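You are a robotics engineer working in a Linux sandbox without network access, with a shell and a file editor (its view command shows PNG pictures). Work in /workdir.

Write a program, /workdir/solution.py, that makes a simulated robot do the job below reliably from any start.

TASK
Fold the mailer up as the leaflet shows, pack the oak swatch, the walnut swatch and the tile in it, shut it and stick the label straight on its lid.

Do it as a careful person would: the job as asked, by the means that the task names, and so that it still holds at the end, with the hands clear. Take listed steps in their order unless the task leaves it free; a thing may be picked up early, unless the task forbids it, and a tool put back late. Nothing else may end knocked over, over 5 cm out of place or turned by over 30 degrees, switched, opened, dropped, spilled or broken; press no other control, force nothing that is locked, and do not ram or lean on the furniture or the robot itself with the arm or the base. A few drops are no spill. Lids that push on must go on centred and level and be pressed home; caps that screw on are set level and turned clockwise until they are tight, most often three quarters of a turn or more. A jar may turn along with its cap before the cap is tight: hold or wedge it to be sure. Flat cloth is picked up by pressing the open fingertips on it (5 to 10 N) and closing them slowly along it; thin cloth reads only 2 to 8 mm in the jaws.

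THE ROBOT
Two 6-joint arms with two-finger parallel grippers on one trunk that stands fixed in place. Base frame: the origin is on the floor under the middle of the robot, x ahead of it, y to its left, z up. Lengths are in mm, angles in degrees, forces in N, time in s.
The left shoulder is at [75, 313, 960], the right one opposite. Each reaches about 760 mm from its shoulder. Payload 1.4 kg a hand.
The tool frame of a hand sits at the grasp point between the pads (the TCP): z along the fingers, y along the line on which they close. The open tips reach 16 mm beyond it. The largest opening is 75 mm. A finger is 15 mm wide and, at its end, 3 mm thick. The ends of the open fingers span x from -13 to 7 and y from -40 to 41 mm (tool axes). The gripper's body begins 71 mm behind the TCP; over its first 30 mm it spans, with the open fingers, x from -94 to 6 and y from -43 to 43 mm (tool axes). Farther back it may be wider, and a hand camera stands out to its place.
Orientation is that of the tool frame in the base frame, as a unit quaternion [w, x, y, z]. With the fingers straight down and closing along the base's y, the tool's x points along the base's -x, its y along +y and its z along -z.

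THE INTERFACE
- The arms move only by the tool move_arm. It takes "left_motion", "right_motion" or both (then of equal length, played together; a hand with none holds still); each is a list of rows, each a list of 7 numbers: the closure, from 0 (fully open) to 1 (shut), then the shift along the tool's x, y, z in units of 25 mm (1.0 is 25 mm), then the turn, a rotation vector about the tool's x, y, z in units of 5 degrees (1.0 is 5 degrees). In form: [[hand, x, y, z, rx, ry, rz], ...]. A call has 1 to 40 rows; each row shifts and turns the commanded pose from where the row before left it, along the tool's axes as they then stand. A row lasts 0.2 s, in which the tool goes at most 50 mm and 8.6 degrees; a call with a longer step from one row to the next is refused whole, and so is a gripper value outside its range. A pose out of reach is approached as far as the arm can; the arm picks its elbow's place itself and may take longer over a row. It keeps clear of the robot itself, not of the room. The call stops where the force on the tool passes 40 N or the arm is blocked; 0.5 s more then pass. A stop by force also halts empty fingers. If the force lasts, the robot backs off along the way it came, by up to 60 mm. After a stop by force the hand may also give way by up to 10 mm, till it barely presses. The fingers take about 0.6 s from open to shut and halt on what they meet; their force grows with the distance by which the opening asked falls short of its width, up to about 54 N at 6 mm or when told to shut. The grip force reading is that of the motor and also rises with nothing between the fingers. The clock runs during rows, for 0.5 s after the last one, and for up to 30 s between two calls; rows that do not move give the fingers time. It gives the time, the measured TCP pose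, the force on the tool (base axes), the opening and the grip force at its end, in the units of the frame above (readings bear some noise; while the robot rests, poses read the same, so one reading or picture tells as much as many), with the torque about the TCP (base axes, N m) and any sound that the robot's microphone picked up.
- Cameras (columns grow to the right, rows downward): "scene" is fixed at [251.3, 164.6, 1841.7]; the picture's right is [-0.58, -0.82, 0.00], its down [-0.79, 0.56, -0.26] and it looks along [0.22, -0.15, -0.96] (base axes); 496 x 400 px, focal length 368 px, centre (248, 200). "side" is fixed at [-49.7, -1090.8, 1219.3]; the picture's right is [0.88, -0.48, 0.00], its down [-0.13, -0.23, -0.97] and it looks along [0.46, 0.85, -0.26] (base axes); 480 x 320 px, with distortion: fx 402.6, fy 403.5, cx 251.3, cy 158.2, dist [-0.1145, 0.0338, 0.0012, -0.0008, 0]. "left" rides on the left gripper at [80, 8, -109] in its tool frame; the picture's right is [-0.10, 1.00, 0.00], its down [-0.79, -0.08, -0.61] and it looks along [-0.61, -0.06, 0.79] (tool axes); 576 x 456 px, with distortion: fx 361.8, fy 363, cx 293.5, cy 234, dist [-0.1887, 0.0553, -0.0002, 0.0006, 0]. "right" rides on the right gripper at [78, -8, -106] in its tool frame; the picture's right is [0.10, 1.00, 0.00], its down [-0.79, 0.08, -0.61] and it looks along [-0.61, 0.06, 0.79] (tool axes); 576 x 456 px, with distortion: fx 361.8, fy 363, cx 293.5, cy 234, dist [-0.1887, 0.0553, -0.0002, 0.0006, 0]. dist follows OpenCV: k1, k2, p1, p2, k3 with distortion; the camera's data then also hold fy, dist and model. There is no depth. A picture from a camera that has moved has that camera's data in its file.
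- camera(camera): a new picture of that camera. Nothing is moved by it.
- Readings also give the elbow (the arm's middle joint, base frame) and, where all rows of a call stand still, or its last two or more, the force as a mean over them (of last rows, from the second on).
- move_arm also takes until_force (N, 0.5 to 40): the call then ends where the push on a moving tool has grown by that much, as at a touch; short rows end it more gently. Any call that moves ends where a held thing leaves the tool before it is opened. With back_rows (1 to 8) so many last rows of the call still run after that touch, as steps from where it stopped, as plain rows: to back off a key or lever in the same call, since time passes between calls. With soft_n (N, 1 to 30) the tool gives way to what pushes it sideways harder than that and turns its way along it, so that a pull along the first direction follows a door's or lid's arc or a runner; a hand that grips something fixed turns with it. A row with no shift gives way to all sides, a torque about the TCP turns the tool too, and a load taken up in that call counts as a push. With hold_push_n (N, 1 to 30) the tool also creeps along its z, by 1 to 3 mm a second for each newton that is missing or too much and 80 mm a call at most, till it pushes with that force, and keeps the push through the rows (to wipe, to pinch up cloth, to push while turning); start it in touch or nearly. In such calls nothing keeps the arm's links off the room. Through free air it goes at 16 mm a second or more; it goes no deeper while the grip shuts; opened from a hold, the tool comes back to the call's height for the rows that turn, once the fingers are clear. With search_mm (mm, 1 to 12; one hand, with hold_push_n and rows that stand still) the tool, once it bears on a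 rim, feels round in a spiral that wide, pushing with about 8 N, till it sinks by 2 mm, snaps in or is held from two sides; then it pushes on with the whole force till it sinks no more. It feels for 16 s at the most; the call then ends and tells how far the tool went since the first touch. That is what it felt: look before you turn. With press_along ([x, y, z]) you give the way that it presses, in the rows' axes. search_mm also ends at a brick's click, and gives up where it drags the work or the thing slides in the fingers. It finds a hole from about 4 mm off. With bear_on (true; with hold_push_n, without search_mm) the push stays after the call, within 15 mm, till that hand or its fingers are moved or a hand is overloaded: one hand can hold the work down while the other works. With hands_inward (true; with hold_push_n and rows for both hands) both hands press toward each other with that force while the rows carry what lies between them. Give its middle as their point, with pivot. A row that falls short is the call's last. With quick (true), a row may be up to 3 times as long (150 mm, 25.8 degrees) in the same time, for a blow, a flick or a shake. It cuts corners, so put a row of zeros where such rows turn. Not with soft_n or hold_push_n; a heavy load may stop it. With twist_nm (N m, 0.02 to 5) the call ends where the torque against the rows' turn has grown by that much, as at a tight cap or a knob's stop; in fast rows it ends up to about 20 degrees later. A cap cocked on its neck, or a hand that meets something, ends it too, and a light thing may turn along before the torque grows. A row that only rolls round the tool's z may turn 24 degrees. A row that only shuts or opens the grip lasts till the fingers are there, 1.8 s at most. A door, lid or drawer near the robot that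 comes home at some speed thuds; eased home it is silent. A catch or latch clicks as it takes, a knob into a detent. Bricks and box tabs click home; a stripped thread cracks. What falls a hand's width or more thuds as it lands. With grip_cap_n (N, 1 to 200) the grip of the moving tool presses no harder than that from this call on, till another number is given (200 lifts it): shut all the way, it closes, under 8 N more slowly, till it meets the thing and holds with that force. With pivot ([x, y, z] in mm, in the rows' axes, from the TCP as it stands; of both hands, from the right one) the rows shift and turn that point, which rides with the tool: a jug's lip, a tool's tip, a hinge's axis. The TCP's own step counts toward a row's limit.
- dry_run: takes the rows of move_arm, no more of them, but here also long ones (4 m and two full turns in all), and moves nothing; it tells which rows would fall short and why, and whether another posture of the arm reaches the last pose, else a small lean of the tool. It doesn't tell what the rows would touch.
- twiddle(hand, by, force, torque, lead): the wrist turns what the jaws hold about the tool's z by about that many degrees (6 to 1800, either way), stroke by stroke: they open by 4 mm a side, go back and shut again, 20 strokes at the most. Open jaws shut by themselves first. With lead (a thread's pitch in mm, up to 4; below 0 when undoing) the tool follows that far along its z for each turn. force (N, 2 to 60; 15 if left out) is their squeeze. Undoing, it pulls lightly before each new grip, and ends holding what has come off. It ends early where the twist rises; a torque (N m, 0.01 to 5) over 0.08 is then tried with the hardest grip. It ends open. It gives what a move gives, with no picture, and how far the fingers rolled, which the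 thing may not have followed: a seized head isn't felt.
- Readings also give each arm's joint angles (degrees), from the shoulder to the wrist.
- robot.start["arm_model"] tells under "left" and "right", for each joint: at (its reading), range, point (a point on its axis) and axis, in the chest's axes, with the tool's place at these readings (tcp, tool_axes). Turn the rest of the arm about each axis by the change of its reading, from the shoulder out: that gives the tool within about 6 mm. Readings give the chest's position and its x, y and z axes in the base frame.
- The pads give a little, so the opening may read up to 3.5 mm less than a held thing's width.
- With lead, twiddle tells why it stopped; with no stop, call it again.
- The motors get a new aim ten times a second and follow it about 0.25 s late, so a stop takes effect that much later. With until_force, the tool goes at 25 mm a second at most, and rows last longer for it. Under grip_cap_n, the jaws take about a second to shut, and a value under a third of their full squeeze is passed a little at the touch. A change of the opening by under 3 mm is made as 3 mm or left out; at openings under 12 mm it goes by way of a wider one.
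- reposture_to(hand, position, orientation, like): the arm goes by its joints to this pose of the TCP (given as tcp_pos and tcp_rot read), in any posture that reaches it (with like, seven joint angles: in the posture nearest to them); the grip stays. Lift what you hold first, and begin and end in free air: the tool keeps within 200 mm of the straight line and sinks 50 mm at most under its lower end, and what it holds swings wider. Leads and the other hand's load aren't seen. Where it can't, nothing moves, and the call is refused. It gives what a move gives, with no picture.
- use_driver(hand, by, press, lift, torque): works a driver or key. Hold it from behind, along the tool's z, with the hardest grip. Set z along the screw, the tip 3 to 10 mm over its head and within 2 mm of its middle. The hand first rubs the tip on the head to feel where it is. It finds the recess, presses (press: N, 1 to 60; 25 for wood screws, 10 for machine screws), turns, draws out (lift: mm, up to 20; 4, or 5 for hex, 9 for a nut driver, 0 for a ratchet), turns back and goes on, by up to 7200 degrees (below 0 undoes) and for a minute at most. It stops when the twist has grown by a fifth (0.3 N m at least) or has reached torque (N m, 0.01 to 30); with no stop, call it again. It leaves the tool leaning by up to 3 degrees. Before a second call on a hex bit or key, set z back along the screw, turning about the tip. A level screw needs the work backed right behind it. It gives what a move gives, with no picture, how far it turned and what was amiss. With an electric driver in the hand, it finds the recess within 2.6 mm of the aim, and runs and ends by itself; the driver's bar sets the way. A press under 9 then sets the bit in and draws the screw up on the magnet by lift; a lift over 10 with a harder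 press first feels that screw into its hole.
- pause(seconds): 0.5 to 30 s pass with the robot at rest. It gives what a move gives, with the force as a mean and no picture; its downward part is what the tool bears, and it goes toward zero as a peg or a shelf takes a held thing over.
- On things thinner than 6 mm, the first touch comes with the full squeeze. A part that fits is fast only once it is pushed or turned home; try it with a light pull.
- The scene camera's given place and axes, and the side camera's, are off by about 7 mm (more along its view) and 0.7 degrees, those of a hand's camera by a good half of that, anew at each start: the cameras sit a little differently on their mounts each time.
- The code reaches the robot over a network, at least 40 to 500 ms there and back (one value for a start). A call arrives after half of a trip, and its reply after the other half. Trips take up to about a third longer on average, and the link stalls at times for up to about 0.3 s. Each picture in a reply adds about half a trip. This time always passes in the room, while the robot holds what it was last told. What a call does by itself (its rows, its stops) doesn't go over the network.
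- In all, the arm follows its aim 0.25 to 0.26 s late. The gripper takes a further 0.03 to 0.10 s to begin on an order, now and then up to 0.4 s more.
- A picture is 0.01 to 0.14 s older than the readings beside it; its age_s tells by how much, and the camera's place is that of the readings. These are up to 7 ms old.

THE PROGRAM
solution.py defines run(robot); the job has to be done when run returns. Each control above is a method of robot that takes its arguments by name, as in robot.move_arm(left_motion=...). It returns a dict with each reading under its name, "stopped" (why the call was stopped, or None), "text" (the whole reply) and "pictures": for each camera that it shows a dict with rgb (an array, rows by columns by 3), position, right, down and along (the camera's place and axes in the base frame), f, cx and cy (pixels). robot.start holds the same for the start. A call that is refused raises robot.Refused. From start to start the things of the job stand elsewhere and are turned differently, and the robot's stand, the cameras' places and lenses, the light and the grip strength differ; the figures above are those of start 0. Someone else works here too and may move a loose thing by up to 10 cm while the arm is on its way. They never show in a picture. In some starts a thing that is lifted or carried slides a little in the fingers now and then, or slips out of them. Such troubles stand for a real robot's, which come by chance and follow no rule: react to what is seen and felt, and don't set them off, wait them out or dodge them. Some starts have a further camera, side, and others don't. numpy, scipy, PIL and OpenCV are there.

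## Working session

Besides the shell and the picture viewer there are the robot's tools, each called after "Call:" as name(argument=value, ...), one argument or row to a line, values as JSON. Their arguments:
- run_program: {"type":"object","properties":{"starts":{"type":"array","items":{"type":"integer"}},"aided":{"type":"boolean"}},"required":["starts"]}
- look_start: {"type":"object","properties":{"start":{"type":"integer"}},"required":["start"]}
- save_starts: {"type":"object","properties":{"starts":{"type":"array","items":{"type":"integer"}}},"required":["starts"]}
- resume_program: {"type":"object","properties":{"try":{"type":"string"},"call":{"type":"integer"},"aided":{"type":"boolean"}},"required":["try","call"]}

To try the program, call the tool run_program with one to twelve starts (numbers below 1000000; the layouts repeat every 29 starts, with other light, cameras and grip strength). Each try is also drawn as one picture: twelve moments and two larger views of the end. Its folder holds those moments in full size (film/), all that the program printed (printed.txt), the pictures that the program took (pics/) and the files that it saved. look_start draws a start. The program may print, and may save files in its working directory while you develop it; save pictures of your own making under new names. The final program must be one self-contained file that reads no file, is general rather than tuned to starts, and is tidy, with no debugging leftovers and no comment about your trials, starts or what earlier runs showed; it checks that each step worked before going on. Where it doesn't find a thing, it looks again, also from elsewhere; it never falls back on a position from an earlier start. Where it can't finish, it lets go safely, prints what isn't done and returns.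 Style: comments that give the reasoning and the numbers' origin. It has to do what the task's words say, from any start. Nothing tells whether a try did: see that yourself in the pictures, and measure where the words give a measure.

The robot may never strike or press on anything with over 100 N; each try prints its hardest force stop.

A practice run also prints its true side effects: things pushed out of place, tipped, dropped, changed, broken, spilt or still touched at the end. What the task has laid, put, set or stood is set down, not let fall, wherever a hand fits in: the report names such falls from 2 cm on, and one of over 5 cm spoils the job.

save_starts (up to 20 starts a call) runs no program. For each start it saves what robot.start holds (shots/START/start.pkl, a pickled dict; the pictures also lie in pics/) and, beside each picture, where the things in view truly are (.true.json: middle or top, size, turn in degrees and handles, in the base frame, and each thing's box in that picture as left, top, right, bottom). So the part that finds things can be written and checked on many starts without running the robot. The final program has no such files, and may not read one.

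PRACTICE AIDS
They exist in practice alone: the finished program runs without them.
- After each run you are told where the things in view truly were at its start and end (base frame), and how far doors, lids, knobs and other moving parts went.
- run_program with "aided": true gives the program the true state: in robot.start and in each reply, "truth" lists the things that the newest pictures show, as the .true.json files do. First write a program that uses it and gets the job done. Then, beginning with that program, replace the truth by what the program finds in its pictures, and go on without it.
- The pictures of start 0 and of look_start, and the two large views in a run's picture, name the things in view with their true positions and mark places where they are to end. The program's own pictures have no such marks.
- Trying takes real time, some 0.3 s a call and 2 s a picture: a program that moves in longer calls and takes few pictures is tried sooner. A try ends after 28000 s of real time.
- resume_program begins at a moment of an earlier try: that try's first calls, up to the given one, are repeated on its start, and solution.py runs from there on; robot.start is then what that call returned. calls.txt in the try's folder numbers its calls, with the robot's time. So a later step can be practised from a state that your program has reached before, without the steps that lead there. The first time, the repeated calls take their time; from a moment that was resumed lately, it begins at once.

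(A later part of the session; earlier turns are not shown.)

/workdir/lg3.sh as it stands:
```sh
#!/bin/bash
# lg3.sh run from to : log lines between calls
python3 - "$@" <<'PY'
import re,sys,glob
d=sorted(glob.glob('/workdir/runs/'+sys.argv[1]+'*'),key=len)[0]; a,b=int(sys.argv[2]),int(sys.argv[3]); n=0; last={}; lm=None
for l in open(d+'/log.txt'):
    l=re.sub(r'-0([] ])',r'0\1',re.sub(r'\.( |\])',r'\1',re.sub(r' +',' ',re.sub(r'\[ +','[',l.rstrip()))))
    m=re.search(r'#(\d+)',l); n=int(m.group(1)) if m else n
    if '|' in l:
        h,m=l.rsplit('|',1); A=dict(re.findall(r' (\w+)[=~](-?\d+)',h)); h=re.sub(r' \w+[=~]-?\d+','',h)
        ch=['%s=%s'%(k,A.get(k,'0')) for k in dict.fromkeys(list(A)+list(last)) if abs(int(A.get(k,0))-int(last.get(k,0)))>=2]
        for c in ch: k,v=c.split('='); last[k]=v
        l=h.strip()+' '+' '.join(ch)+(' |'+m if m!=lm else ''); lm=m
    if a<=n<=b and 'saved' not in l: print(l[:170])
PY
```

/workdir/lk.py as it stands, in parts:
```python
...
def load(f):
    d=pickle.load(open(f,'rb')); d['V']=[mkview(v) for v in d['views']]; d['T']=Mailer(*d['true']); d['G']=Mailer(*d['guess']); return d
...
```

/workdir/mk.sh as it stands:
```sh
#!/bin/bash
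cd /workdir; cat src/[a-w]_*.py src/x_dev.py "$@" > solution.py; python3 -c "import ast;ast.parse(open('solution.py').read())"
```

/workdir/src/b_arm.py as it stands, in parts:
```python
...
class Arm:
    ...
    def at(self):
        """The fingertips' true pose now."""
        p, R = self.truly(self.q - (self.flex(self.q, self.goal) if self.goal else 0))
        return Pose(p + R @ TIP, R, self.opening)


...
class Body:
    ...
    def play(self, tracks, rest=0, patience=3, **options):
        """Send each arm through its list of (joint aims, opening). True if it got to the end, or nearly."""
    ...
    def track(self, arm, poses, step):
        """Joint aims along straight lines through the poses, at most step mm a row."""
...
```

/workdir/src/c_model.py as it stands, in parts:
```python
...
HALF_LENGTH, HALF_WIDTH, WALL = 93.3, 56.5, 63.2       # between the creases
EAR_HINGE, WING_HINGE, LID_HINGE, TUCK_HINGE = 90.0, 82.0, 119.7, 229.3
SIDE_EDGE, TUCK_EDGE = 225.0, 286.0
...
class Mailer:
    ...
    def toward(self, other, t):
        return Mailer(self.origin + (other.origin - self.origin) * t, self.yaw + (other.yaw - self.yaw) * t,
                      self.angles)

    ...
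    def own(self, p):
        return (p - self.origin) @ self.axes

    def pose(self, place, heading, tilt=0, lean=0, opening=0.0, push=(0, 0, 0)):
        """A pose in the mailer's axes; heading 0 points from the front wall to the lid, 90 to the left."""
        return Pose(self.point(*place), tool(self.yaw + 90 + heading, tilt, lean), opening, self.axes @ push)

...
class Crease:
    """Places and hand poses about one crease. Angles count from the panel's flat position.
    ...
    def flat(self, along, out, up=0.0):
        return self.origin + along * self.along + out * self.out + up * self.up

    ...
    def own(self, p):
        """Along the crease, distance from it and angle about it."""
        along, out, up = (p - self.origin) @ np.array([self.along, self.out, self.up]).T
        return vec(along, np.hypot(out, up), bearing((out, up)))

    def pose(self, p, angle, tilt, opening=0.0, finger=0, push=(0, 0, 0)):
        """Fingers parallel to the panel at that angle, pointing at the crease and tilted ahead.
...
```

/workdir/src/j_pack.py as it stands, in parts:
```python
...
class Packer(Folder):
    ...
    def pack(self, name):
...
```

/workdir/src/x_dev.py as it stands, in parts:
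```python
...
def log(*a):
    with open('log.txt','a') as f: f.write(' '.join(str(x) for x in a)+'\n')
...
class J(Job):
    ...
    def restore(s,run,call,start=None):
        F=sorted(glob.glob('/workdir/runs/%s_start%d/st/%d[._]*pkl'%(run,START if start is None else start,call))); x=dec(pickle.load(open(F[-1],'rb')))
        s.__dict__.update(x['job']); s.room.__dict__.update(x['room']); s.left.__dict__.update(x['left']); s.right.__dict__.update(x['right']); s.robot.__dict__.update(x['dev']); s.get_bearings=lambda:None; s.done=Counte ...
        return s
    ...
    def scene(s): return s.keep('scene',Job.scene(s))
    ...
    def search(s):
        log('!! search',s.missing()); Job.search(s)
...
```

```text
truly, at the start (base frame, mm): mailer middle [515.0, 12.0, 741.0], turned 109.0 degrees; oak swatch middle [393.0, 437.0, 748.0], turned 100.0 degrees; mailer inside top [511.0, 11.0, 743.0], turned 109.0 degrees; walnut swatch middle [396.0, 301.0, 748.0], turned 112.0 degrees; tile middle [514.0, 269.0, 748.0], turned -173.0 degrees; label middle [392.0, -388.0, 815.0], turned -114.0 degrees; mailer lid middle [350.0, -46.0, 741.0], turned to -0.0 degrees (shut 90.0, open 0.0); mailer tuck flap middle [272.0, -73.0, 741.0], turned to -0.0 degrees (shut 90.0, open 0.0); mailer left lid wing middle [385.0, -145.0, 741.0], turned to 0.0 degrees (shut 90.0, open 0.0); mailer back wall middle [432.0, -17.0, 741.0], turned to -0.0 degrees (shut 90.0, open 0.0); mailer right lid wing middle [315.0, 53.0, 741.0], turned to 0.0 degrees (shut 90.0, open 0.0); mailer left back ear middle [471.0, -125.0, 741.0], turned to 0.0 degrees (shut 90.0, open 0.0); mailer right back ear middle [395.0, 92.0, 741.0], turned to 0.0 degrees (shut 90.0, open 0.0); mailer right inner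 wall middle [451.0, 195.0, 741.0], turned to 0.0 degrees (shut 90.0, open 0.0); mailer right wall top middle [462.0, 163.0, 741.0], turned to 0.0 degrees (shut 90.0, open 0.0); mailer left outer wall middle [556.0, -106.0, 741.0], turned to -0.0 degrees (shut 90.0, open 0.0)
truly, at the end (base frame, mm): mailer middle [402.0, 0.0, 741.0], turned -88.0 degrees; oak swatch middle [418.0, 48.0, 751.0], turned -4.0 degrees; mailer inside top [406.0, 0.0, 743.0], turned -88.0 degrees; walnut swatch middle [399.0, -43.0, 751.0], turned 176.0 degrees; tile middle [412.0, 2.0, 751.0], turned 176.0 degrees; label middle [410.0, -24.0, 804.0], turned -87.0 degrees; mailer right wall top middle [405.0, -90.0, 805.0], turned to 84.4 degrees (shut 90.0, open 0.0); mailer left wall top middle [399.0, 90.0, 805.0], turned to 84.4 degrees (shut 90.0, open 0.0); label feeder middle [436.0, -407.0, 777.0], turned -114.0 degrees; mailer right front ear middle [373.0, -91.0, 772.0], turned to 89.5 degrees (shut 90.0, open 0.0); mailer right outer wall middle [405.0, -94.0, 773.0], turned to 89.6 degrees (shut 90.0, open 0.0); mailer left front ear middle [367.0, 89.0, 772.0], turned to 89.5 degrees (shut 90.0, open 0.0); mailer left outer wall middle [399.0, 93.0, 773.0], turned to 89.6 degrees (shut 90.0, open 0.0); mailer right inner wall middle [405.0, -87.0, 774.0], turned to 94.9 degrees (shut 90.0, open 0.0); mailer right lid wing middle [406.0, -81.0, 779.0], turned to 92.4 degrees (shut 90.0, open 0.0); mailer left inner wall middle [399.0, 86.0, 774.0], turned to 95.0 degrees (shut 90.0, open 0.0)
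truly, parts that move: mailer lid turns from 90 (shut) to 0 (open) degrees: -0 at the start, -86.5 to 91.3 on the way, 91.2 at the end; mailer tuck flap turns from 90 (shut) to 0 (open) degrees: -0 at the start, -0 to 138.8 on the way, 88.4 at the end; mailer left lid wing turns from 90 (shut) to 0 (open) degrees: 0 at the start, -2.8 to 158.8 on the way, 92.4 at the end; mailer back wall turns from 90 (shut) to 0 (open) degrees: -0 at the start, -0 to 147 on the way, 91.2 at the end; mailer right lid wing turns from 90 (shut) to 0 (open) degrees: 0 at the start, -2 to 157.9 on the way, 92.4 at the end; mailer left back ear turns from 90 (shut) to 0 (open) degrees: 0 at the start, -27.9 to 149 on the way, 89.5 at the end; mailer right back ear turns from 90 (shut) to 0 (open) degrees: 0 at the start, -16.4 to 147.4 on the way, 89.5 at the end; mailer right inner wall turns from 90 (shut) to 0 (open) degrees: 0 at the start, 0 to 110.4 on the way, 94.9 at the end
Trying to set the tile aside: the tile has been moved.
Trying to fold up the back wall: the left hand was stopped: stopped in row 13 (left hand): the force on the tool passed its limit at 40 N (the readings are from after the stop); the commanded pose is now the measured one.
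Trying to fold up the back wall: the left hand was stopped: stopped in row 3 (left hand): the force on the tool passed its limit at 40 N (the readings are from after the stop); the commanded pose is now the measured one.
Trying to fold up the back wall: the left hand was stopped: stopped in row 13 (left hand): the force on the tool passed its limit at 40 N (the readings are from after the stop); the commanded pose is now the measured one.
Trying to fold up the back wall: the left hand was stopped: stopped in row 15 (left hand): the force on the tool passed its limit at 40 N (the readings are from after the stop); the commanded pose is now the measured one.
Trying to fold up the back wall: the left hand was stopped: stopped in row 3 (left hand): the force on the tool passed its limit at 40 N (the readings are from after the stop); the commanded pose is now the measured one.
Trying to pack the oak swatch: the oak swatch slipped out of the fingers.

start 18: the program ran to its end; ended at 2044 s after 934 calls; force stops 1, the hardest at 40 N; side effects: none; picture: runs/075_start18/film.png
truly, at the start (base frame, mm): mailer middle [403.0, 97.0, 741.0], turned -92.0 degrees; oak swatch middle [387.0, 402.0, 748.0], turned 39.0 degrees; mailer inside top [407.0, 96.0, 743.0], turned -92.0 degrees; walnut swatch middle [523.0, 286.0, 748.0], turned 89.0 degrees; tile middle [630.0, 418.0, 748.0], turned 97.0 degrees; label middle [402.0, -348.0, 815.0], turned -53.0 degrees; mailer right front ear middle [312.0, -15.0, 741.0], turned to -0.0 degrees (shut 90.0, open 0.0); mailer right outer wall middle [399.0, -28.0, 741.0], turned to -0.0 degrees (shut 90.0, open 0.0); mailer front wall middle [315.0, 100.0, 741.0], turned to -0.0 degrees (shut 90.0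, open 0.0); mailer right wall top middle [398.0, -63.0, 741.0], turned to 0.0 degrees (shut 90.0, open 0.0); mailer right inner wall middle [396.0, -98.0, 741.0], turned to 0.0 degrees (shut 90.0, open 0.0); mailer left front ear middle [320.0, 214.0, 741.0], turned to -0.0 degrees (shut 90.0, open 0.0); mailer left wall top middle [409.0, 256.0, 741.0], turned to 0.0 degrees (shut 90.0, open 0.0); mailer left inner wall middle [410.0, 291.0, 741.0], turned to 0.0 degrees (shut 90.0, open 0.0); mailer left outer wall middle [407.0, 221.0, 741.0], turned to -0.0 degrees (shut 90.0, open 0.0); mailer right back ear middle [486.0, -21.0, 741.0], turned to 0.0 degrees (shut 90.0, open 0.0)
truly, at the end (base frame, mm): mailer middle [380.0, 21.0, 741.0], turned -87.0 degrees; oak swatch middle [378.0, 68.0, 751.0], turned 2.0 degrees; mailer inside top [384.0, 21.0, 743.0], turned -87.0 degrees; walnut swatch middle [378.0, -24.0, 751.0], turned -178.0 degrees; tile middle [391.0, 23.0, 751.0], turned 1.0 degrees; label middle [380.0, -3.0, 804.0], turned -87.0 degrees; mailer left wall top middle [375.0, 111.0, 804.0], turned to 91.6 degrees (shut 90.0, open 0.0); label feeder middle [440.0, -319.0, 777.0], turned -53.0 degrees; mailer left outer wall middle [375.0, 114.0, 773.0], turned to 89.6 degrees (shut 90.0, open 0.0); mailer left front ear middle [343.0, 109.0, 772.0], turned to 89.5 degrees (shut 90.0, open 0.0); mailer left lid wing middle [377.0, 102.0, 779.0], turned to 92.1 degrees (shut 90.0, open 0.0); mailer left inner wall middle [375.0, 107.0, 773.0], turned to 87.7 degrees (shut 90.0, open 0.0); mailer left back ear middle [406.0, 112.0, 771.0], turned to 89.5 degrees (shut 90.0, open 0.0); mailer right wall top middle [385.0, -69.0, 805.0], turned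 to 88.6 degrees (shut 90.0, open 0.0); mailer right front ear middle [353.0, -71.0, 772.0], turned to 89.5 degrees (shut 90.0, open 0.0); mailer right outer wall middle [385.0, -73.0, 773.0], turned to 89.6 degrees (shut 90.0, open 0.0)
truly, parts that move: mailer right front ear turns from 90 (shut) to 0 (open) degrees: -0 at the start, -27.1 to 150 on the way, 89.5 at the end; mailer right outer wall turns from 90 (shut) to 0 (open) degrees: -0 at the start, -6.8 to 90.4 on the way, 89.6 at the end; mailer front wall turns from 90 (shut) to 0 (open) degrees: -0 at the start, -0 to 146.2 on the way, 89.3 at the end; mailer right wall top turns from 90 (shut) to 0 (open) degrees: 0 at the start, -0.4 to 99.4 on the way, 88.6 at the end; mailer right inner wall turns from 90 (shut) to 0 (open) degrees: 0 at the start, 0 to 108.4 on the way, 90.8 at the end; mailer left front ear turns from 90 (shut) to 0 (open) degrees: -0 at the start, -27.1 to 149 on the way, 89.5 at the end; mailer left wall top turns from 90 (shut) to 0 (open) degrees: 0 at the start, -0.4 to 99.1 on the way, 91.6 at the end; mailer left inner wall turns from 90 (shut) to 0 (open) degrees: 0 at the start, 0 to 105.7 on the way, 87.7 at the end
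Trying to pack the tile: the tile has been moved.

start 19: the program ran to its end; ended at 1807 s after 870 calls; force stops 5, the hardest at 40 N; side effects: none; picture: runs/075_start19/film.png
truly, at the start (base frame, mm): mailer middle [522.0, -180.0, 741.0], turned 116.0 degrees; oak swatch middle [438.0, 378.0, 748.0], turned 52.0 degrees; mailer inside top [518.0, -182.0, 743.0], turned 116.0 degrees; walnut swatch middle [510.0, 253.0, 748.0], turned 30.0 degrees; tile middle [693.0, 138.0, 748.0], turned 113.0 degrees; label middle [461.0, -503.0, 815.0], turned -106.0 degrees; mailer right lid wing middle [318.0, -163.0, 741.0], turned to 0.0 degrees (shut 90.0, open 0.0); mailer lid middle [365.0, -257.0, 741.0], turned to -0.0 degrees (shut 90.0, open 0.0); mailer tuck flap middle [291.0, -294.0, 741.0], turned to -0.0 degrees (shut 90.0, open 0.0); mailer right back ear middle [393.0, -115.0, 741.0], turned to 0.0 degrees (shut 90.0, open 0.0); mailer back wall middle [442.0, -219.0, 741.0], turned to -0.0 degrees (shut 90.0, open 0.0); mailer right outer wall middle [466.0, -68.0, 741.0], turned to -0.0 degrees (shut 90.0, open 0.0); mailer left lid wing middle [412.0, -352.0, 741.0], turned to 0.0 degrees (shut 90.0, open 0.0); mailer right wall top middle [451.0, -37.0, 741.0], turned to 0.0 degrees (shut 90.0, open 0.0); mailer right inner wall middle [435.0, -6.0, 741.0], turned to 0.0 degrees (shut 90.0, open 0.0); mailer left back ear middle [495.0, -321.0, 741.0], turned to 0.0 degrees (shut 90.0, open 0.0)
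truly, at the end (base frame, mm): mailer middle [407.0, 12.0, 741.0], turned -90.0 degrees; oak swatch middle [412.0, 65.0, 751.0], turned -4.0 degrees; mailer inside top [411.0, 12.0, 743.0], turned -90.0 degrees; walnut swatch middle [403.0, -27.0, 751.0], turned -4.0 degrees; tile middle [413.0, 18.0, 751.0], turned 176.0 degrees; label middle [403.0, -9.0, 804.0], turned -90.0 degrees; mailer left wall top middle [407.0, 102.0, 805.0], turned to 86.5 degrees (shut 90.0, open 0.0); mailer right wall top middle [407.0, -78.0, 805.0], turned to 83.9 degrees (shut 90.0, open 0.0); mailer left front ear middle [375.0, 102.0, 772.0], turned to 89.5 degrees (shut 90.0, open 0.0); mailer left outer wall middle [407.0, 105.0, 773.0], turned to 89.6 degrees (shut 90.0, open 0.0); mailer left lid wing middle [408.0, 93.0, 779.0], turned to 92.5 degrees (shut 90.0, open 0.0); mailer left inner wall middle [407.0, 98.0, 774.0], turned to 92.9 degrees (shut 90.0, open 0.0); mailer right front ear middle [375.0, -78.0, 772.0], turned to 89.5 degrees (shut 90.0, open 0.0); mailer left back ear middle [438.0, 102.0, 771.0], turned to 89.5 degrees (shut 90.0, open 0.0); mailer right outer wall middle [407.0, -82.0, 773.0], turned to 89.6 degrees (shut 90.0, open 0.0); mailer right inner wall middle [407.0, -75.0, 774.0], turned to 95.4 degrees (shut 90.0, open 0.0)
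truly, parts that move: mailer right lid wing turns from 90 (shut) to 0 (open) degrees: 0 at the start, -1.7 to 155.3 on the way, 92.2 at the end; mailer lid turns from 90 (shut) to 0 (open) degrees: -0 at the start, -83.2 to 91.4 on the way, 91.1 at the end; mailer tuck flap turns from 90 (shut) to 0 (open) degrees: -0 at the start, -0 to 140 on the way, 88.5 at the end; mailer right back ear turns from 90 (shut) to 0 (open) degrees: 0 at the start, -11.1 to 147 on the way, 89.5 at the end; mailer back wall turns from 90 (shut) to 0 (open) degrees: -0 at the start, -0.1 to 143.4 on the way, 91 at the end; mailer right outer wall turns from 90 (shut) to 0 (open) degrees: -0 at the start, -8.1 to 90.4 on the way, 89.6 at the end; mailer left lid wing turns from 90 (shut) to 0 (open) degrees: 0 at the start, -2.1 to 160.6 on the way, 92.5 at the end; mailer right wall top turns from 90 (shut) to 0 (open) degrees: 0 at the start, -0.5 to 99.7 on the way, 83.9 at the end

start 20: the program ran to its end; ended at 1707 s after 876 calls; force stops 3, the hardest at 40 N; side effects: none; picture: runs/075_start20/film.png
truly, at the start (base frame, mm): mailer middle [401.0, -29.0, 741.0], turned -94.0 degrees; oak swatch middle [449.0, 415.0, 748.0], turned 103.0 degrees; mailer inside top [405.0, -29.0, 743.0], turned -94.0 degrees; walnut swatch middle [531.0, 188.0, 748.0], turned 163.0 degrees; tile middle [554.0, 315.0, 748.0], turned 1.0 degrees; label middle [597.0, -406.0, 815.0], turned -77.0 degrees; mailer front wall middle [314.0, -23.0, 741.0], turned to -0.0 degrees (shut 90.0, open 0.0); mailer right front ear middle [307.0, -137.0, 741.0], turned to -0.0 degrees (shut 90.0, open 0.0); mailer right outer wall middle [393.0, -154.0, 741.0], turned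 to -0.0 degrees (shut 90.0, open 0.0); mailer left front ear middle [323.0, 92.0, 741.0], turned to -0.0 degrees (shut 90.0, open 0.0); mailer right wall top middle [390.0, -188.0, 741.0], turned to 0.0 degrees (shut 90.0, open 0.0); mailer right inner wall middle [388.0, -222.0, 741.0], turned to 0.0 degrees (shut 90.0, open 0.0); mailer left outer wall middle [410.0, 96.0, 741.0], turned to -0.0 degrees (shut 90.0, open 0.0); mailer back wall middle [489.0, -35.0, 741.0], turned to -0.0 degrees (shut 90.0, open 0.0); mailer right back ear middle [480.0, -150.0, 741.0], turned to 0.0 degrees (shut 90.0, open 0.0); mailer left wall top middle [413.0, 131.0, 741.0], turned to 0.0 degrees (shut 90.0, open 0.0)
truly, at the end (base frame, mm): mailer middle [398.0, 18.0, 741.0], turned -88.0 degrees; oak swatch middle [404.0, 67.0, 751.0], turned -3.0 degrees; mailer inside top [402.0, 18.0, 743.0], turned -88.0 degrees; walnut swatch middle [402.0, -25.0, 751.0], turned 177.0 degrees; tile middle [405.0, 21.0, 751.0], turned -3.0 degrees; label middle [396.0, 0.0, 804.0], turned -88.0 degrees; mailer left wall top middle [395.0, 108.0, 804.0], turned to 90.8 degrees (shut 90.0, open 0.0); mailer left front ear middle [363.0, 107.0, 772.0], turned to 89.5 degrees (shut 90.0, open 0.0); mailer left outer wall middle [395.0, 111.0, 773.0], turned to 89.6 degrees (shut 90.0, open 0.0); mailer right wall top middle [400.0, -73.0, 805.0], turned to 88.0 degrees (shut 90.0, open 0.0); mailer left lid wing middle [396.0, 98.0, 779.0], turned to 93.6 degrees (shut 90.0, open 0.0); mailer left inner wall middle [395.0, 104.0, 773.0], turned to 88.5 degrees (shut 90.0, open 0.0); mailer left back ear middle [426.0, 109.0, 771.0], turned to 89.5 degrees (shut 90.0, open 0.0); mailer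 right front ear middle [368.0, -73.0, 772.0], turned to 89.5 degrees (shut 90.0, open 0.0); mailer right outer wall middle [400.0, -76.0, 773.0], turned to 89.6 degrees (shut 90.0, open 0.0); mailer right inner wall middle [400.0, -69.0, 774.0], turned to 91.4 degrees (shut 90.0, open 0.0)
truly, parts that move: mailer front wall turns from 90 (shut) to 0 (open) degrees: -0 at the start, -0 to 145.2 on the way, 89.3 at the end; mailer right front ear turns from 90 (shut) to 0 (open) degrees: -0 at the start, -24.3 to 148.9 on the way, 89.5 at the end; mailer right outer wall turns from 90 (shut) to 0 (open) degrees: -0 at the start, -7.7 to 90.4 on the way, 89.6 at the end; mailer left front ear turns from 90 (shut) to 0 (open) degrees: -0 at the start, -24.3 to 149.7 on the way, 89.5 at the end; mailer right wall top turns from 90 (shut) to 0 (open) degrees: 0 at the start, -0.4 to 99.5 on the way, 88 at the end; mailer right inner wall turns from 90 (shut) to 0 (open) degrees: 0 at the start, -0.1 to 108.7 on the way, 91.4 at the end; mailer left outer wall turns from 90 (shut) to 0 (open) degrees: -0 at the start, -6.7 to 90.4 on the way, 89.6 at the end; mailer back wall turns from 90 (shut) to 0 (open) degrees: -0 at the start, -0.1 to 145 on the way, 91.1 at the end
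Trying to shut the lid: the mailer has been moved.
```

```bash
cd /workdir && cat > lg5.sh <<'EOF'
#!/bin/bash
# only the steps with something flagged
./lg4.sh $1 | python3 -c "
import sys,re
for l in sys.stdin:
    if l.startswith('== 0') and ';' not in l: print(l.strip(),end=': '); continue
    P=[p.strip() for p in l.split(';')]; seen=set(); out=[]
    for p in P:
        name=re.sub(r'^#\d+ ','',p); name=' '.join(w for w in name.split()[:3] if not re.search(r'[=<\[\d]',w))
        rep=name in seen and name not in('slide','carry') and not name.startswith('set'); seen.add(name)
        q=re.sub(r'<([owt]\[[^]]*\] ?)+>','',p)
        if rep or '<' in q and 'laid' not in q or 'laid' in q and 'press label' in q or 'FAILED' in q or 'DONE' in q or 'slip [' in q or 'home' in q or re.search(r'F\d+[lr]',q): out.append(re.sub(r' +',' ',q)[:150])
    print('; '.join(out))
"
EOF
chmod +x lg5.sh; ./lg5.sh
```

```text
== 075_start11: #58 set oak <trouble #60 oak swatch has been moved> <search ['oak swatch']>; #235 back F244l F245l B=78 lid=-46 tuck=7 RBe=-8 LBe=-10; == slip [-0.8 -4.3 0 ] 1.0 <laid[19 -1]0.4>; #819 press label on lid=87 tuck=88 <laid[18 0]-0.1>; #867 press lid home lid=93 tuck=85 <laid[19 -1]0.3>; == DONE
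== 075_start12: #58 slide F65l; #154 back F165l B=78 lid=-45 tuck=6 RBe=-9 LBe=-9; == slip [-2.1 -3.5 0 ] 1.6 <laid[20 -3]-0.2>; #778 press label on <laid[19 -3]0.3>; == DONE
== 075_start13: #58 set oak <trouble #60 oak swatch has been moved>; #87 set tile <til[0 -1]-10>; #109 slide off[-4, 12, -4] <til[0 -1]-10>; #123 slide <til[0 -1]-10>; #139 slide F146l Lw=-3 off[8, 1, -5] <til[0 -1]-10>; #155 slide <til[0 -1]-10>; #171 lift front 's edge F=14 <til[0 -1]-10>; #191 front F=86 RFe=-10 LFe=-10 <til[0 -1]-10>; #231 lift tuck 's edge tuck=18 <til[0 -1]-10>; #252 back F264l B=77 lid=-44 tuck=5 RBe=-7 LBe=-7 <til[0 -1]-10>; #285 carry B=72 tuck=10 Lw=0 <til[0 -1]-10>; #302 right ears B=78 RFe=89 RBe=89 <til[0 -1]-10>; #344 left ears LFe=89 LBe=89 <til[0 -1]-10>; #385 roll left B=92 lid=-47 Lo=90 Lt=90 Li=90 off[5, -10, 6] <til[0 -1]-10>; #440 carry F=89 <til[0 -1]-10>; #458 roll right Ro=90 Rt=90 Ri=90 <til[0 -1]-10>; #508 carry <til[0 -1]-10>; #532 pack oak <til[0 -1]-10 o[-47 2]>; #571 pack walnut <til[0 -1]-10 w[51 7]>; #612 pack tile <trouble #623 tile slipped out of fingers> <search ['tile']>; #641 pack tile ; == slip [-1 -3.2 0 ] 1.3 <laid[21 -2]0.7>; #896 press label on <laid[21 -2]0.8>; == DONE
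== 075_start14: == slip [-0.3 -2.9 0 ] 1.1 <laid[20 -1]0.1>; #796 press label on <laid[20 -1]0.4>; == DONE
== 075_start15: #237 back F251l B=78 lid=-45 tuck=7 RBe=-7 LBe=-10 Lw=0; == slip [-0.3 1.8 0 ] 1.6 <laid[17 4]0.6>; #810 press label on F835l <laid[17 4]0.6>; == DONE
== 075_start16: == slip [-1.2 -1.9 0 ] 1.5 <laid[12 1]0.1>; #865 press label on F870l <laid[12 1]0.0>; == DONE
== 075_start17: #79 set tile <trouble #81 tile has been moved>; #236 back F249l F250l F251l F252l; #267 back F278l F279l F280l F281l; #296 back F307l F308l F309l F310l; #325 back F337l F338l F339l F340l; #355 back F366l F367l F368l F369l; #401 back F410l F411l B=80 lid=-47 tuck=5 RBe=-13 LFe=-3 LBe=-14 Lw=-6 Rw=0; #449 right ears F=81 B=80 tuck=18 RFe=89 RBe=88 <tuck+7>; #494 left ears LFe=89 LBe=89 <tuck+9>; #536 roll left F=87 B=90 tuck=22 Lo=90 Lt=90 Li=90 off[4, -8, 3] <tuck+11>; #589 carry <tuck+11>; #607 roll right F=90 Ro=90 Rt=90 Ri=90 <tuck+11>; #660 carry <tuck+10>; #686 pack oak <#697 heard thud> <trouble #700 oak swatch slipped out of fingers> <tuck+11> <search ['oak swatch']>; #718 pack oak <tuck+10 o[-45 13]>; #760 pack walnut <tuck+11 w[51 5]>; #798 pack tile <tuck+10 t[5 11]>; #831 push samples together <tuck+10 o[-49 16] w[43 -2] t[-1 9]>; == slip [4.6 5.4 0 ] 1.8 <laid[25 6]0.9>; #1077 press label on F1085l F1092l F1109l F1112l <laid[26 5]0.9>; == DONE
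== 075_start18: #76 set tile <til[3 1]23>; #97 slide LFe=3 off[-5, 2, -12] <til[3 1]23>; #113 slide LFe=0 <til[3 1]23>; #127 slide <til[3 1]23>; #141 slide <til[3 1]23>; #157 set oak <til[3 1]23>; #175 lift front 's edge F=15 Lw=-3 <til[3 1]23>; #195 front F=87 RFe=-12 LFe=-13 <til[3 1]23>; #233 lift tuck 's edge tuck=19 <til[3 1]23>; #253 back F263l B=79 lid=-46 tuck=7 RBe=-11 LBe=-12 <til[3 1]23>; #284 carry B=74 tuck=12 Lw=0 <til[3 1]23>; #302 right ears B=79 RFe=90 RBe=89 Rw=-3 <til[3 1]23>; #345 left ears LFe=89 LBe=90 Lw=-3 <til[3 1]23>; #387 roll left B=88 tuck=9 Lo=90 Lt=90 Li=90 <til[3 1]23>; #439 carry RFe=87 <til[3 1]23>; #457 roll right F=90 RFe=90 Ro=90 Rt=90 Ri=90 <til[3 1]23>; #507 carry <til[3 1]23>; #530 pack oak <til[3 1]23 o[-45 0]>; #565 pack walnut <til[3 1]23 w[49 -4]>; #600 pack tile <trouble #602 tile has been moved> <search ['tile']>; #620 pack tile ; == slip [3.5 -2.8 0 ] 1.1 <laid[24 0]0.4>; #887 press label on <laid[24 0]0.3>; == DONE
== 075_start19: #58 set oak <oak[10 2]-2>; #78 set walnut <oak[10 2]-2>; #96 set tile <oak[10 2]-2>; #118 slide off[-8, 8, 10] <oak[10 2]-2>; #133 slide Rw=3 off[-9, 5, 3] <oak[10 2]-2>; #149 slide F156r Rw=0 <oak[10 2]-2>; #165 slide <oak[10 2]-2>; #180 lift front 's edge F=15 <oak[10 2]-2>; #201 front F=86 RFe=-9 LFe=-10 <oak[10 2]-2>; #243 lift tuck 's edge tuck=17 Lw=-3 <oak[10 2]-2>; #263 back F273l F274l F275l B=77 lid=-42 RBe=-8 Rw=-4 LBe=-8 Lw=-6 tuck=0 <tuck-11 oak[10 2]-2>; #296 carry B=71 lid=-45 tuck=10 Rw=0 Lw=0 <oak[10 2]-2>; #313 right ears B=78 RFe=89 RBe=88 <oak[10 2]-2>; #352 left ears LFe=88 LBe=88 <oak[10 2]-2>; #391 roll left B=89 Lo=90 Lt=90 Li=90 <oak[10 2]-2>; #444 roll right F=90 Ro=90 Rt=90 Ri=90 <oak[10 2]-2>; == slip [0.6 -3.4 0 ] 0.5 tuck=85 <laid[21 -2]-0.1>; #822 press label on F830l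 <laid[22 -1]0.1>; == DONE
== 075_start20: #244 back F258r B=79 lid=-42 tuck=-6 RBe=-10 Rw=-5 LBe=-11 Lw=-11 <tuck-16 Lw-11>; #383 roll left F404r B=89 Lo=90 Lt=90 Li=90; #746 shut lid <trouble #748 mailer has been moved> off[705, -448, 5]; #761 shut lid lid=93 tuck=85 Rw=90 Lw=90; == slip [0 -1.8 0 ] 1.1 <laid[16 0]0.2>; #825 press label on F838l <laid[16 0]0.1>; == DONE
```

```bash
cd /workdir && sed -n '/^class Folder/,/def fold_ears/p' src/i_fold.py; ./lg3.sh 075_start17 240 256 | cut -c1-150; sed -n '/^def place_mailer/,/^def /p' src/f_state.py
```

```text
class Folder(Mover):
    """The leaflet's steps 2 to 5."""

    def fold_front(self, to=148):
        """With the blank sideways: the left hand holds the floor, and the right one pushes the wall over."""
        mailer, arm = self.mailer, self.right
        crease, R = Crease(mailer, "front"), tool(mailer.yaw, 8, 40)

        def finger(angle, effort=0.0, radius=46):
            return bearing_on(crease.polar(20, radius, angle, -CARD / 2), R, crease.radial(angle + 90), 0,
                              effort * crease_moment("front", angle) / radius)

        self.press({self.left: bearing_on(mailer.point(0, 28, CARD), tool(mailer.yaw, 20, -35), -Z)})
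        before, under = (bearing_on(crease.flat(20, out, -CARD / 2), R, -Z) for out in (76, 52))
        self.approach(arm, before.but(Z), Z * 25, within=1.5)
        self.move(arm, under.but(Z), step=6, rest=1)
        # The soft arm lags by centimetres. Let it catch up in stages, or its fingertips slide down the wall.
        for first, last in ((20, 55), (65, 95), (105, 125), (133, to - 6)):
            self.move(arm, *[finger(angle, 1) for angle in np.linspace(first, last, 4)], step=8, rest=1)
            self.body.settle(arm, within=4, rounds=2)
        self.move(arm, finger(to, 1), rest=1)
        self.body.settle(arm, only=[crease.radial(to + 90)], within=.8)
        self.dwell()
        arm.trim = np.zeros(6)
        self.move(arm, *[finger(angle) for angle in np.linspace(to - 10, 60, 6)], finger(60).but(Z * 55), step=12)
        self.lift_off(self.left)
        self.expect({"front": KEPT * to})

    def fold_back(self, to=148):
        """The left hand grips lid and tuck flap as one and drives the back wall over, the lid leaning back."""
        mailer, arm = self.mailer, self.left
        crease = Crease(mailer, "back")
        edge, grip = TUCK_EDGE - HALF_WIDTH, TUCK_HINGE - LID_HINGE - 14

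        def lower_finger(point, slope, opening=70):
            return crease.pose(point, slope, 20, opening, -1)

        def holding(back, lid, opening=0.0, effort=1.0):
            """back is the wall's angle, lid the lid's over the table."""
            hinge = crease.polar(0, WALL, back)
            pose = crease.pose(hinge + grip * crease.radial(lid), lid, 20, opening)
            moment = effort * crease_moment("lid", lid - back)
            push = (effort * crease_moment("back", back) - moment) / WALL * crease.radial(back + 90)
            return pose.but(push=push, moment=np.cross(hinge - pose.p, push) + moment * crease.axis)

        self.press({self.right: mailer.pose((0, -50, CARD + 2.4), -90, 20, 0, 44)})
        back, lid = mailer.angles["back"], mailer.angles["back"] + mailer.angles["lid"]
        if back < 15:
            # Along the table the fingertip passes clear under the tuck crease, in whose groove it would catch.
            # Card jams on a pad that is much steeper than 35 degrees.
            self.approach(arm, lower_finger(crease.flat(0, edge + 12, 2), 42), Z * 25)
            self.move(arm, lower_finger(crease.flat(0, WALL + grip - 3, 2), 33), step=8, rest=1)
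            self.body.settle(arm, within=2, rounds=2)
            spot = crease.polar(0, WALL, 18) + grip * crease.radial(32)
            self.move(arm, lower_finger(spot, 33), lower_finger(spot, 33, 0), step=8, rest=2)
        else:
            around = holding(back, lid, 60, 0)
            self.approach(arm, around, -around.R[:, 2] * 90, within=2)
            self.move(arm, around.but(opening=0), rest=3)
        self.move(arm, *[holding(angle, min(angle + 10, 60)) for angle in np.linspace(max(back, 30), to, 13)],
                  step=10, rest=1)
        self.body.settle(arm, only=[crease.radial(to + 90)])
        self.dwell()
        arm.trim = np.zeros(6)
        self.move(arm, *[holding(back, 60 - (to - back) / 3, 0, (back - 90) / (to - 90))
                         for back in np.linspace(to - 5, 90, 6)], step=10, rest=1)
        free = arm.goal.but(opening=40)
        self.move(arm, free, free.back(90), step=20)
        self.lift_off(self.right, height=80)
        self.expect({"back": 83, "lid": -45, "tuck": 5})

    def wall_grip(self, arm, mailer, opening=0.0):
        """Jaws on the upright front wall, at the arm's own end of it and leaning away from the other end."""
        return mailer.pose((-50 * arm.side, -HALF_WIDTH, 40), -90 * arm.side, 33, 0, opening)

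    def grip_wall(self, arm):
        pose = self.wall_grip(arm, self.mailer, 40)
        self.approach(arm, pose.but(self.mailer.axes @ (0, -6, 0)), Z * 45, within=2)
        self.move(arm, pose, pose.but(opening=0), rest=2, step=6)

    def let_go(self, arm, opening=30, way=Z * 50):
        """Ease all push where the hand stands, open and withdraw."""
        here = Pose(arm.at().p, arm.goal.R, arm.goal.opening)
        arm.trim = np.zeros(6)
        self.move(arm, here, here.but(opening=opening), rest=1, step=8)
        self.move(arm, here.but(way, opening), step=15)

    def carry(self, goal):
        """The left hand takes the mailer by its front wall to the goal, a little above the table."""
        arm, start = self.left, self.mailer
        self.grip_wall(arm)
        way = [self.wall_grip(arm, start.toward(goal, t)).but(Z * 22) for t in np.linspace(0, 1, 8)]
        self.move(arm, *way, step=12)
        self.room.mailer = start.toward(goal, 1)
        self.set_down(self.wall_grip(arm, self.mailer), 0)
        self.let_go(arm)

    def fold_ears(self, side, ears):
#241 settled r [0 -51 11] e[0 -1 0] F[-4 -2 0] o44 
#242 press r [-2 -49 2] e[-2 1 -3] F[-1 1 17] o44  | 433 23 741 y19 t0
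#243 settled l [8 275 56] e[2 -2 0] F[1 2 2] o70 
#244 approach l [7 275 32] e[0 -1 1] F[1 2 5] o70 
#248 settled l [7 276 32] e[1 0 1] F[-1 -1 4] o70 
!! #249 stopped stopped in row 4 (left hand): the force on the tool passed its limit at 40 N (the readings are from after the stop); the commanded pos
!! #250 stopped stopped in row 11 (left hand): the force on the tool passed its limit at 40 N (the readings are from after the stop); the commanded po
!! #251 stopped stopped in row 3 (left hand): the force on the tool passed its limit at 40 N (the readings are from after the stop); the commanded pos
!! #252 stopped stopped in row 13 (left hand): the force on the tool passed its limit at 40 N (the readings are from after the stop); the commanded po
#252 carry_on l [11 252 33] e[0 0 0] F[-1 0 0] o70 r [2 -44 3] e[0 0 0] F[0 0 1] o44  | 435 27 742 y19 t0
#252 carry_on l [11 252 33] e[0 0 0] F[-1 0 0] o70 r [2 -44 3] e[0 0 0] F[0 0 1] o44 
#252 carry_on l [11 252 33] e[0 0 0] F[-1 0 0] o70 r [2 -44 3] e[0 0 0] F[0 0 1] o44 
#252 fold_back l [11 252 33] e[0 0 0] F[-1 0 0] o70 
!! trouble #252 the left hand was stopped: stopped in row 13 (left hand): the force on the tool passed its limit at 40 N (the readings are from after 
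#253 withdraw l [12 251 35] e[1 -1 2] F[0 1 2] o75 
#254 withdraw l [-9 286 89] e[-3 -2 -4] F[1 -2 -2] o75  | 435 27 741 y19 t0
#255 withdraw r [0 -42 4] e[0 2 1] F[-1 -1 2] o69  | 435 27 742 y19 t0
#256 withdraw r [-25 -50 68] e[-9 -3 -11] F[4 0 0] o69 
look fold_back Lw=-2 | 423 23 0 y19 off [4.1 3.1] 0.3
def place_mailer(view, mailer, yaws):
    """Where on the table its shape, as the scene camera would see it, best covers what is brown."""
    ground, best = whole_table(view, mailer.origin[2], 4), (-np.inf, mailer)
    brown = ramp(ground.warm, .08, .18)
    for yaw in yaws:
        turned, outlines = mailer.shifted(0, 0, yaw), []
        for name, R, t in zip(NAMES, *turned.frames()):
            rays = np.array(PANELS[name][3]) @ R[:, :2].T + t - view.eye
            outlines.append((view.eye - mailer.origin + rays * (mailer.origin[2] - view.eye[2]) / rays[:, 2:])[:, :2])
        score, place, _ = ground.match(brown, outlines, [0], 6)
        best = max(best, (score, Mailer(place, turned.yaw, mailer.angles)), key=lambda each: each[0])
    return best[1]


def refine(sightings, mailer, fixed, reaches):
```

```bash
cd /workdir && grep -n "^TUCK_\|^LID_HINGE\|^HALF_W\|^WALL\|^CARD\|TUCK_EDGE" src/c_model.py | head; cat > e41.py <<'EOF'
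def run(robot):
    j=J(robot).restore('075',248); d=j.robot; a=j.left; M=j.mailer
    crease = Crease(M, "back"); edge, grip = TUCK_EDGE - HALF_WIDTH, TUCK_HINGE - LID_HINGE - 14
    def lf(point, slope, opening=70): return crease.pose(point, slope, 20, opening, -1)
    A,B=lf(crease.flat(0, edge + 12, 2), 42),lf(crease.flat(0, WALL + grip - 3, 2), 33)
    for t in np.linspace(0,1,13)[1:]:
        ok=j.body.play({a:j.body.track(a,[A.toward(B,t)],8)},1,0)
        p=a.at(); tip=p.p+p.R[:,1]*35*-np.sign(p.R[2,1]); j.scene()
        log('==',ok,M.own(tip),np.array(j.body.reply['left_ft_force'])@M.axes,d.ang['tuck'],d.ang['lid'],d.ang['back'])
EOF
./mk.sh e41.py
```

```text
6:CARD = 2.6                      # thickness
9:SIDE_EDGE, TUCK_EDGE = 225.0, 286.0
```

Call:
resume_program(
  try="075_start17",
  call=248,
  aided=true,
)

```text
start 17: the program ran to its end; ended at 444 s after 24 calls; force stops 4, the hardest at 40 N; side effects: fs box front is still touched; fs box flap is still touched; picture: runs/076_start17/film.png
truly, at the start (base frame, mm): mailer middle [515.0, 12.0, 741.0], turned 109.0 degrees; oak swatch middle [393.0, 437.0, 748.0], turned 100.0 degrees; mailer inside top [511.0, 11.0, 743.0], turned 109.0 degrees; walnut swatch middle [396.0, 301.0, 748.0], turned 112.0 degrees; tile middle [514.0, 269.0, 748.0], turned -173.0 degrees; label middle [392.0, -388.0, 815.0], turned -114.0 degrees; mailer lid middle [350.0, -46.0, 741.0], turned to -0.0 degrees (shut 90.0, open 0.0); mailer tuck flap middle [272.0, -73.0, 741.0], turned to -0.0 degrees (shut 90.0, open 0.0); mailer left lid wing middle [385.0, -145.0, 741.0], turned to 0.0 degrees (shut 90.0, open 0.0); mailer back wall middle [432.0, -17.0, 741.0], turned to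 -0.0 degrees (shut 90.0, open 0.0); mailer right lid wing middle [315.0, 53.0, 741.0], turned to 0.0 degrees (shut 90.0, open 0.0); mailer left back ear middle [471.0, -125.0, 741.0], turned to 0.0 degrees (shut 90.0, open 0.0); mailer right back ear middle [395.0, 92.0, 741.0], turned to 0.0 degrees (shut 90.0, open 0.0); mailer right inner wall middle [451.0, 195.0, 741.0], turned to 0.0 degrees (shut 90.0, open 0.0); mailer right wall top middle [462.0, 163.0, 741.0], turned to 0.0 degrees (shut 90.0, open 0.0); mailer left outer wall middle [556.0, -106.0, 741.0], turned to -0.0 degrees (shut 90.0, open 0.0)
truly, at the end (base frame, mm): mailer middle [438.0, 9.0, 742.0], turned 19.0 degrees; oak swatch middle [393.0, 437.0, 748.0], turned 100.0 degrees; mailer inside top [437.0, 13.0, 743.0], turned 19.0 degrees; walnut swatch middle [473.0, 460.0, 748.0], turned -157.0 degrees; tile middle [601.0, 328.0, 748.0], turned -178.0 degrees; label middle [392.0, -388.0, 815.0], turned -114.0 degrees; mailer front wall middle [457.0, -47.0, 773.0], turned to 85.9 degrees (shut 90.0, open 0.0); mailer tuck flap middle [357.0, 250.0, 763.0], turned to 20.8 degrees (shut 90.0, open 0.0); mailer lid middle [383.0, 174.0, 748.0], turned to 2.1 degrees (shut 90.0, open 0.0); mailer left front ear middle [348.0, -84.0, 772.0], turned to -1.1 degrees (shut 90.0, open 0.0); mailer right lid wing middle [482.0, 208.0, 748.0], turned to 0.1 degrees (shut 90.0, open 0.0); mailer left lid wing middle [283.0, 141.0, 748.0], turned to 0.3 degrees (shut 90.0, open 0.0); mailer left outer wall middle [320.0, -31.0, 742.0], turned to 0.0 degrees (shut 90.0, open 0.0); mailer right front ear middle [566.0, -11.0, 772.0], turned to -1.1 degrees (shut 90.0, open 0.0); mailer back wall middle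 [410.0, 92.0, 743.0], turned to 1.9 degrees (shut 90.0, open 0.0); mailer right outer wall middle [557.0, 49.0, 742.0], turned to 0.0 degrees (shut 90.0, open 0.0)
truly, parts that move: mailer lid turns from 90 (shut) to 0 (open) degrees: -0 at the start, -0.1 to 2.1 on the way, 2.1 at the end; mailer tuck flap turns from 90 (shut) to 0 (open) degrees: -0 at the start, -0 to 20.8 on the way, 20.8 at the end; mailer left lid wing turns from 90 (shut) to 0 (open) degrees: 0 at the start, 0 to 0.3 on the way, 0.3 at the end; mailer back wall turns from 90 (shut) to 0 (open) degrees: -0 at the start, -0 to 1.9 on the way, 1.9 at the end; mailer right lid wing turns from 90 (shut) to 0 (open) degrees: 0 at the start, 0 to 0.2 on the way, 0.1 at the end; mailer left back ear turns from 90 (shut) to 0 (open) degrees: 0 at the start, 0 to 0.5 on the way, 0.4 at the end; mailer right back ear turns from 90 (shut) to 0 (open) degrees: 0 at the start, 0 to 0.4 on the way, 0.4 at the end; mailer right inner wall turns from 90 (shut) to 0 (open) degrees: 0 at the start, 0 to 0.6 on the way, 0.4 at the end
```

```bash
cd /workdir && grep "^==" runs/$(ls runs | tail -1)/log.txt
```

```text
== True [  7.5 297.4   5.4] [-1.8  4.6  5.6] 18.8 0.0 -0.0
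== True [  7.4 295.9   5.3] [-4.1 10.  11.2] 18.8 0.0 -0.0
== True [  8.  295.2   5.1] [-5.3 14.8 15.3] 18.8 0.0 -0.0
== False [  8.9 296.2   6.1] [-0.1 -0.9 -1.1] 18.8 -0.0 0.0
== False [ 10.5 280.3   6.3] [-1.1  1.1  0.4] 18.8 -0.0 0.0
== True [  8.4 258.    6.4] [1.2 1.7 1.6] 18.8 0.1 0.0
== False [  8.9 257.2   6.3] [-0.6  0.1  0.5] 18.8 0.1 0.0
== True [  9.5 246.2   5.8] [-0.2  2.   2.1] 19.0 0.6 0.2
== False [ 10.  243.9   6. ] [-0.3 -0.1 -0.5] 19.1 0.8 0.4
== True [  8.1 230.2   6. ] [-2.2  0.6 -1.9] 19.9 1.5 1.1
== True [  7.7 222.5   5.8] [-0.8  4.9  7.6] 20.5 2.0 1.6
== True [  8.4 216.2   5.6] [0.1 4.  4.4] 20.8 2.1 1.9
```

```bash
cd /workdir && ./lg3.sh 075_start13 612 624 | cut -c1-110; ./lg3.sh 075_start17 690 701 | cut -c1-110; python3 - <<'EOF'
import pickle,glob
for r,n,k in (('13',(612,641),'tile'),('17',(686,718),'oak swatch')):
    for f in sorted(glob.glob('runs/075_start%s/look_*.pkl'%r)):
        c=int(f.split('look_')[1].split('_')[0])
        if n[0]<=c<=n[1]+1: x=pickle.load(open(f,'rb'))['raw'][k]; print(r,c,x['centre'],x['yaw'],x.get('tilt'))
    for f in sorted(glob.glob('runs/075_start%s/in_*pack.pkl'%r)): print(f[-16:],pickle.load(open(f,'rb'))['raw'][k]['centre'],end='; ')
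EOF
sed -n '/^class Crease/,/^def /p' src/c_model.py | head -50
```

```text
>> #612 pack the tile
#615 take_sample l [-438 69 8] e[3 0 2] F[-2 3 0] o66 Rt=92 Lt=81 Ri=88 Li=98 Lw=0 | 396 16 741 y-89 t0
#616 settled l [-440 68 6] e[1 -1 0] F[0 0 1] o66 
#617 take_sample l [-441 67 6] e[0 -1 -1] F[1 0 0] o46 
#618 take_sample l [-441 67 6] e[0 -1 -1] F[0 0 0] o45 
#619 pack l [-440 62 36] e[1 -7 -10] F[0 -2 -4] o45 
!! #620 stopped stopped in row 4 (left hand): the held thing left the tool; the commanded pose is now the meas
#621 settled l [1 3 111] e[1 -2 3] F[-2 -3 1] o0 
#622 approach l [0 3 95] e[0 -2 2] F[0 1 0] o0 
#623 settled l [0 5 93] e[0 0 0] F[-4 -4 -1] o0 
!! trouble #623 the tile slipped out of the fingers
#624 withdraw l [0 5 93] e[1 -1 0] F[0 -1 0] o25 
#693 settled l [-434 6 5] e[0 -1 -1] F[-1 0 -1] o66 
#694 take_sample l [-435 6 5] e[0 -2 -1] F[0 2 0] o44 
#695 take_sample l [-435 6 6] e[0 -2 -1] F[-1 -1 0] o44 
#696 pack l [-435 5 42] e[0 -3 -4] F[0 0 -2] o44 
!! #697 heard thud
!! #697 stopped stopped in row 5 (left hand): the held thing left the tool; the commanded pose is now the meas
#698 settled l [-18 6 113] e[0 1 5] F[0 0 0] o0 
#699 approach l [-18 7 97] e[0 2 4] F[3 2 1] o0 
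#700 settled l [-18 5 93] e[0 0 0] F[0 1 1] o0 
!! trouble #700 the oak swatch slipped out of the fingers
#701 withdraw l [-19 4 90] e[-1 -1 -3] F[-2 0 0] o25 
13 612 [449.0, 459.0, 748.0] 21.0 0
13 636 [409.0, 427.0, 748.0] 14.0 0
/in_560_pack.pkl [449.0, 459.0, 748.0]; /in_601_pack.pkl [449.0, 459.0, 748.0]; /in_623_pack.pkl [409.0, 427.0, 748.0]; /in_661_pack.pkl [399.0, 15.0, 751.0]; 17 686 [393.0, 437.0, 748.0] 100.0 0
17 713 [395.0, 433.0, 748.0] 94.0 0
/in_700_pack.pkl [395.0, 433.0, 748.0]; /in_749_pack.pkl [412.0, 48.0, 751.0]; /in_787_pack.pkl [412.0, 48.0, 751.0]; /in_820_pack.pkl [415.0, 46.0, 751.0]; class Crease:
    """Places and hand poses about one crease. Angles count from the panel's flat position.

    facing (1 or -1) says whether the hand faces along the crease's u or v, or against it."""

    def __init__(self, mailer, name, facing=1):
        parent, point, away, _ = PANELS[name]
        R, t = (each[NAMES.index(parent)] for each in mailer.frames())
        self.origin, self.out, self.up = R @ (*point, 0) + t, R @ (*away, 0), R[:, 2]
        self.along = R @ (abs(away[1]), abs(away[0]), 0)
        self.ahead, self.axis = facing * self.along, np.cross(self.out, self.up)

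    def radial(self, angle):
        return cos(angle) * self.out + sin(angle) * self.up

    def flat(self, along, out, up=0.0):
        return self.origin + along * self.along + out * self.out + up * self.up

    def polar(self, along, radius, angle, inward=0.0):
        return self.flat(along, 0) + radius * self.radial(angle) + inward * self.radial(angle + 90)

    def own(self, p):
        """Along the crease, distance from it and angle about it."""
        along, out, up = (p - self.origin) @ np.array([self.along, self.out, self.up]).T
        return vec(along, np.hypot(out, up), bearing((out, up)))

    def pose(self, p, angle, tilt, opening=0.0, finger=0, push=(0, 0, 0)):
        """Fingers parallel to the panel at that angle, pointing at the crease and tilted ahead.

        At p is the leading corner of the inner fingertip (finger 1), of the outer one (-1) or between them."""
        z = cos(tilt) * -self.radial(angle) + sin(tilt) * self.ahead
        x = cos(tilt) * -self.ahead - sin(tilt) * self.radial(angle)
        to_finger = finger * opening / 2 * self.radial(angle + 90)
        return Pose(p - to_finger - TIP_HALF * np.sign(tilt) * x, np.array([x, np.cross(z, x), z]).T, opening,
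                    push, np.cross(to_finger, push))


def flap_depth(name):
```

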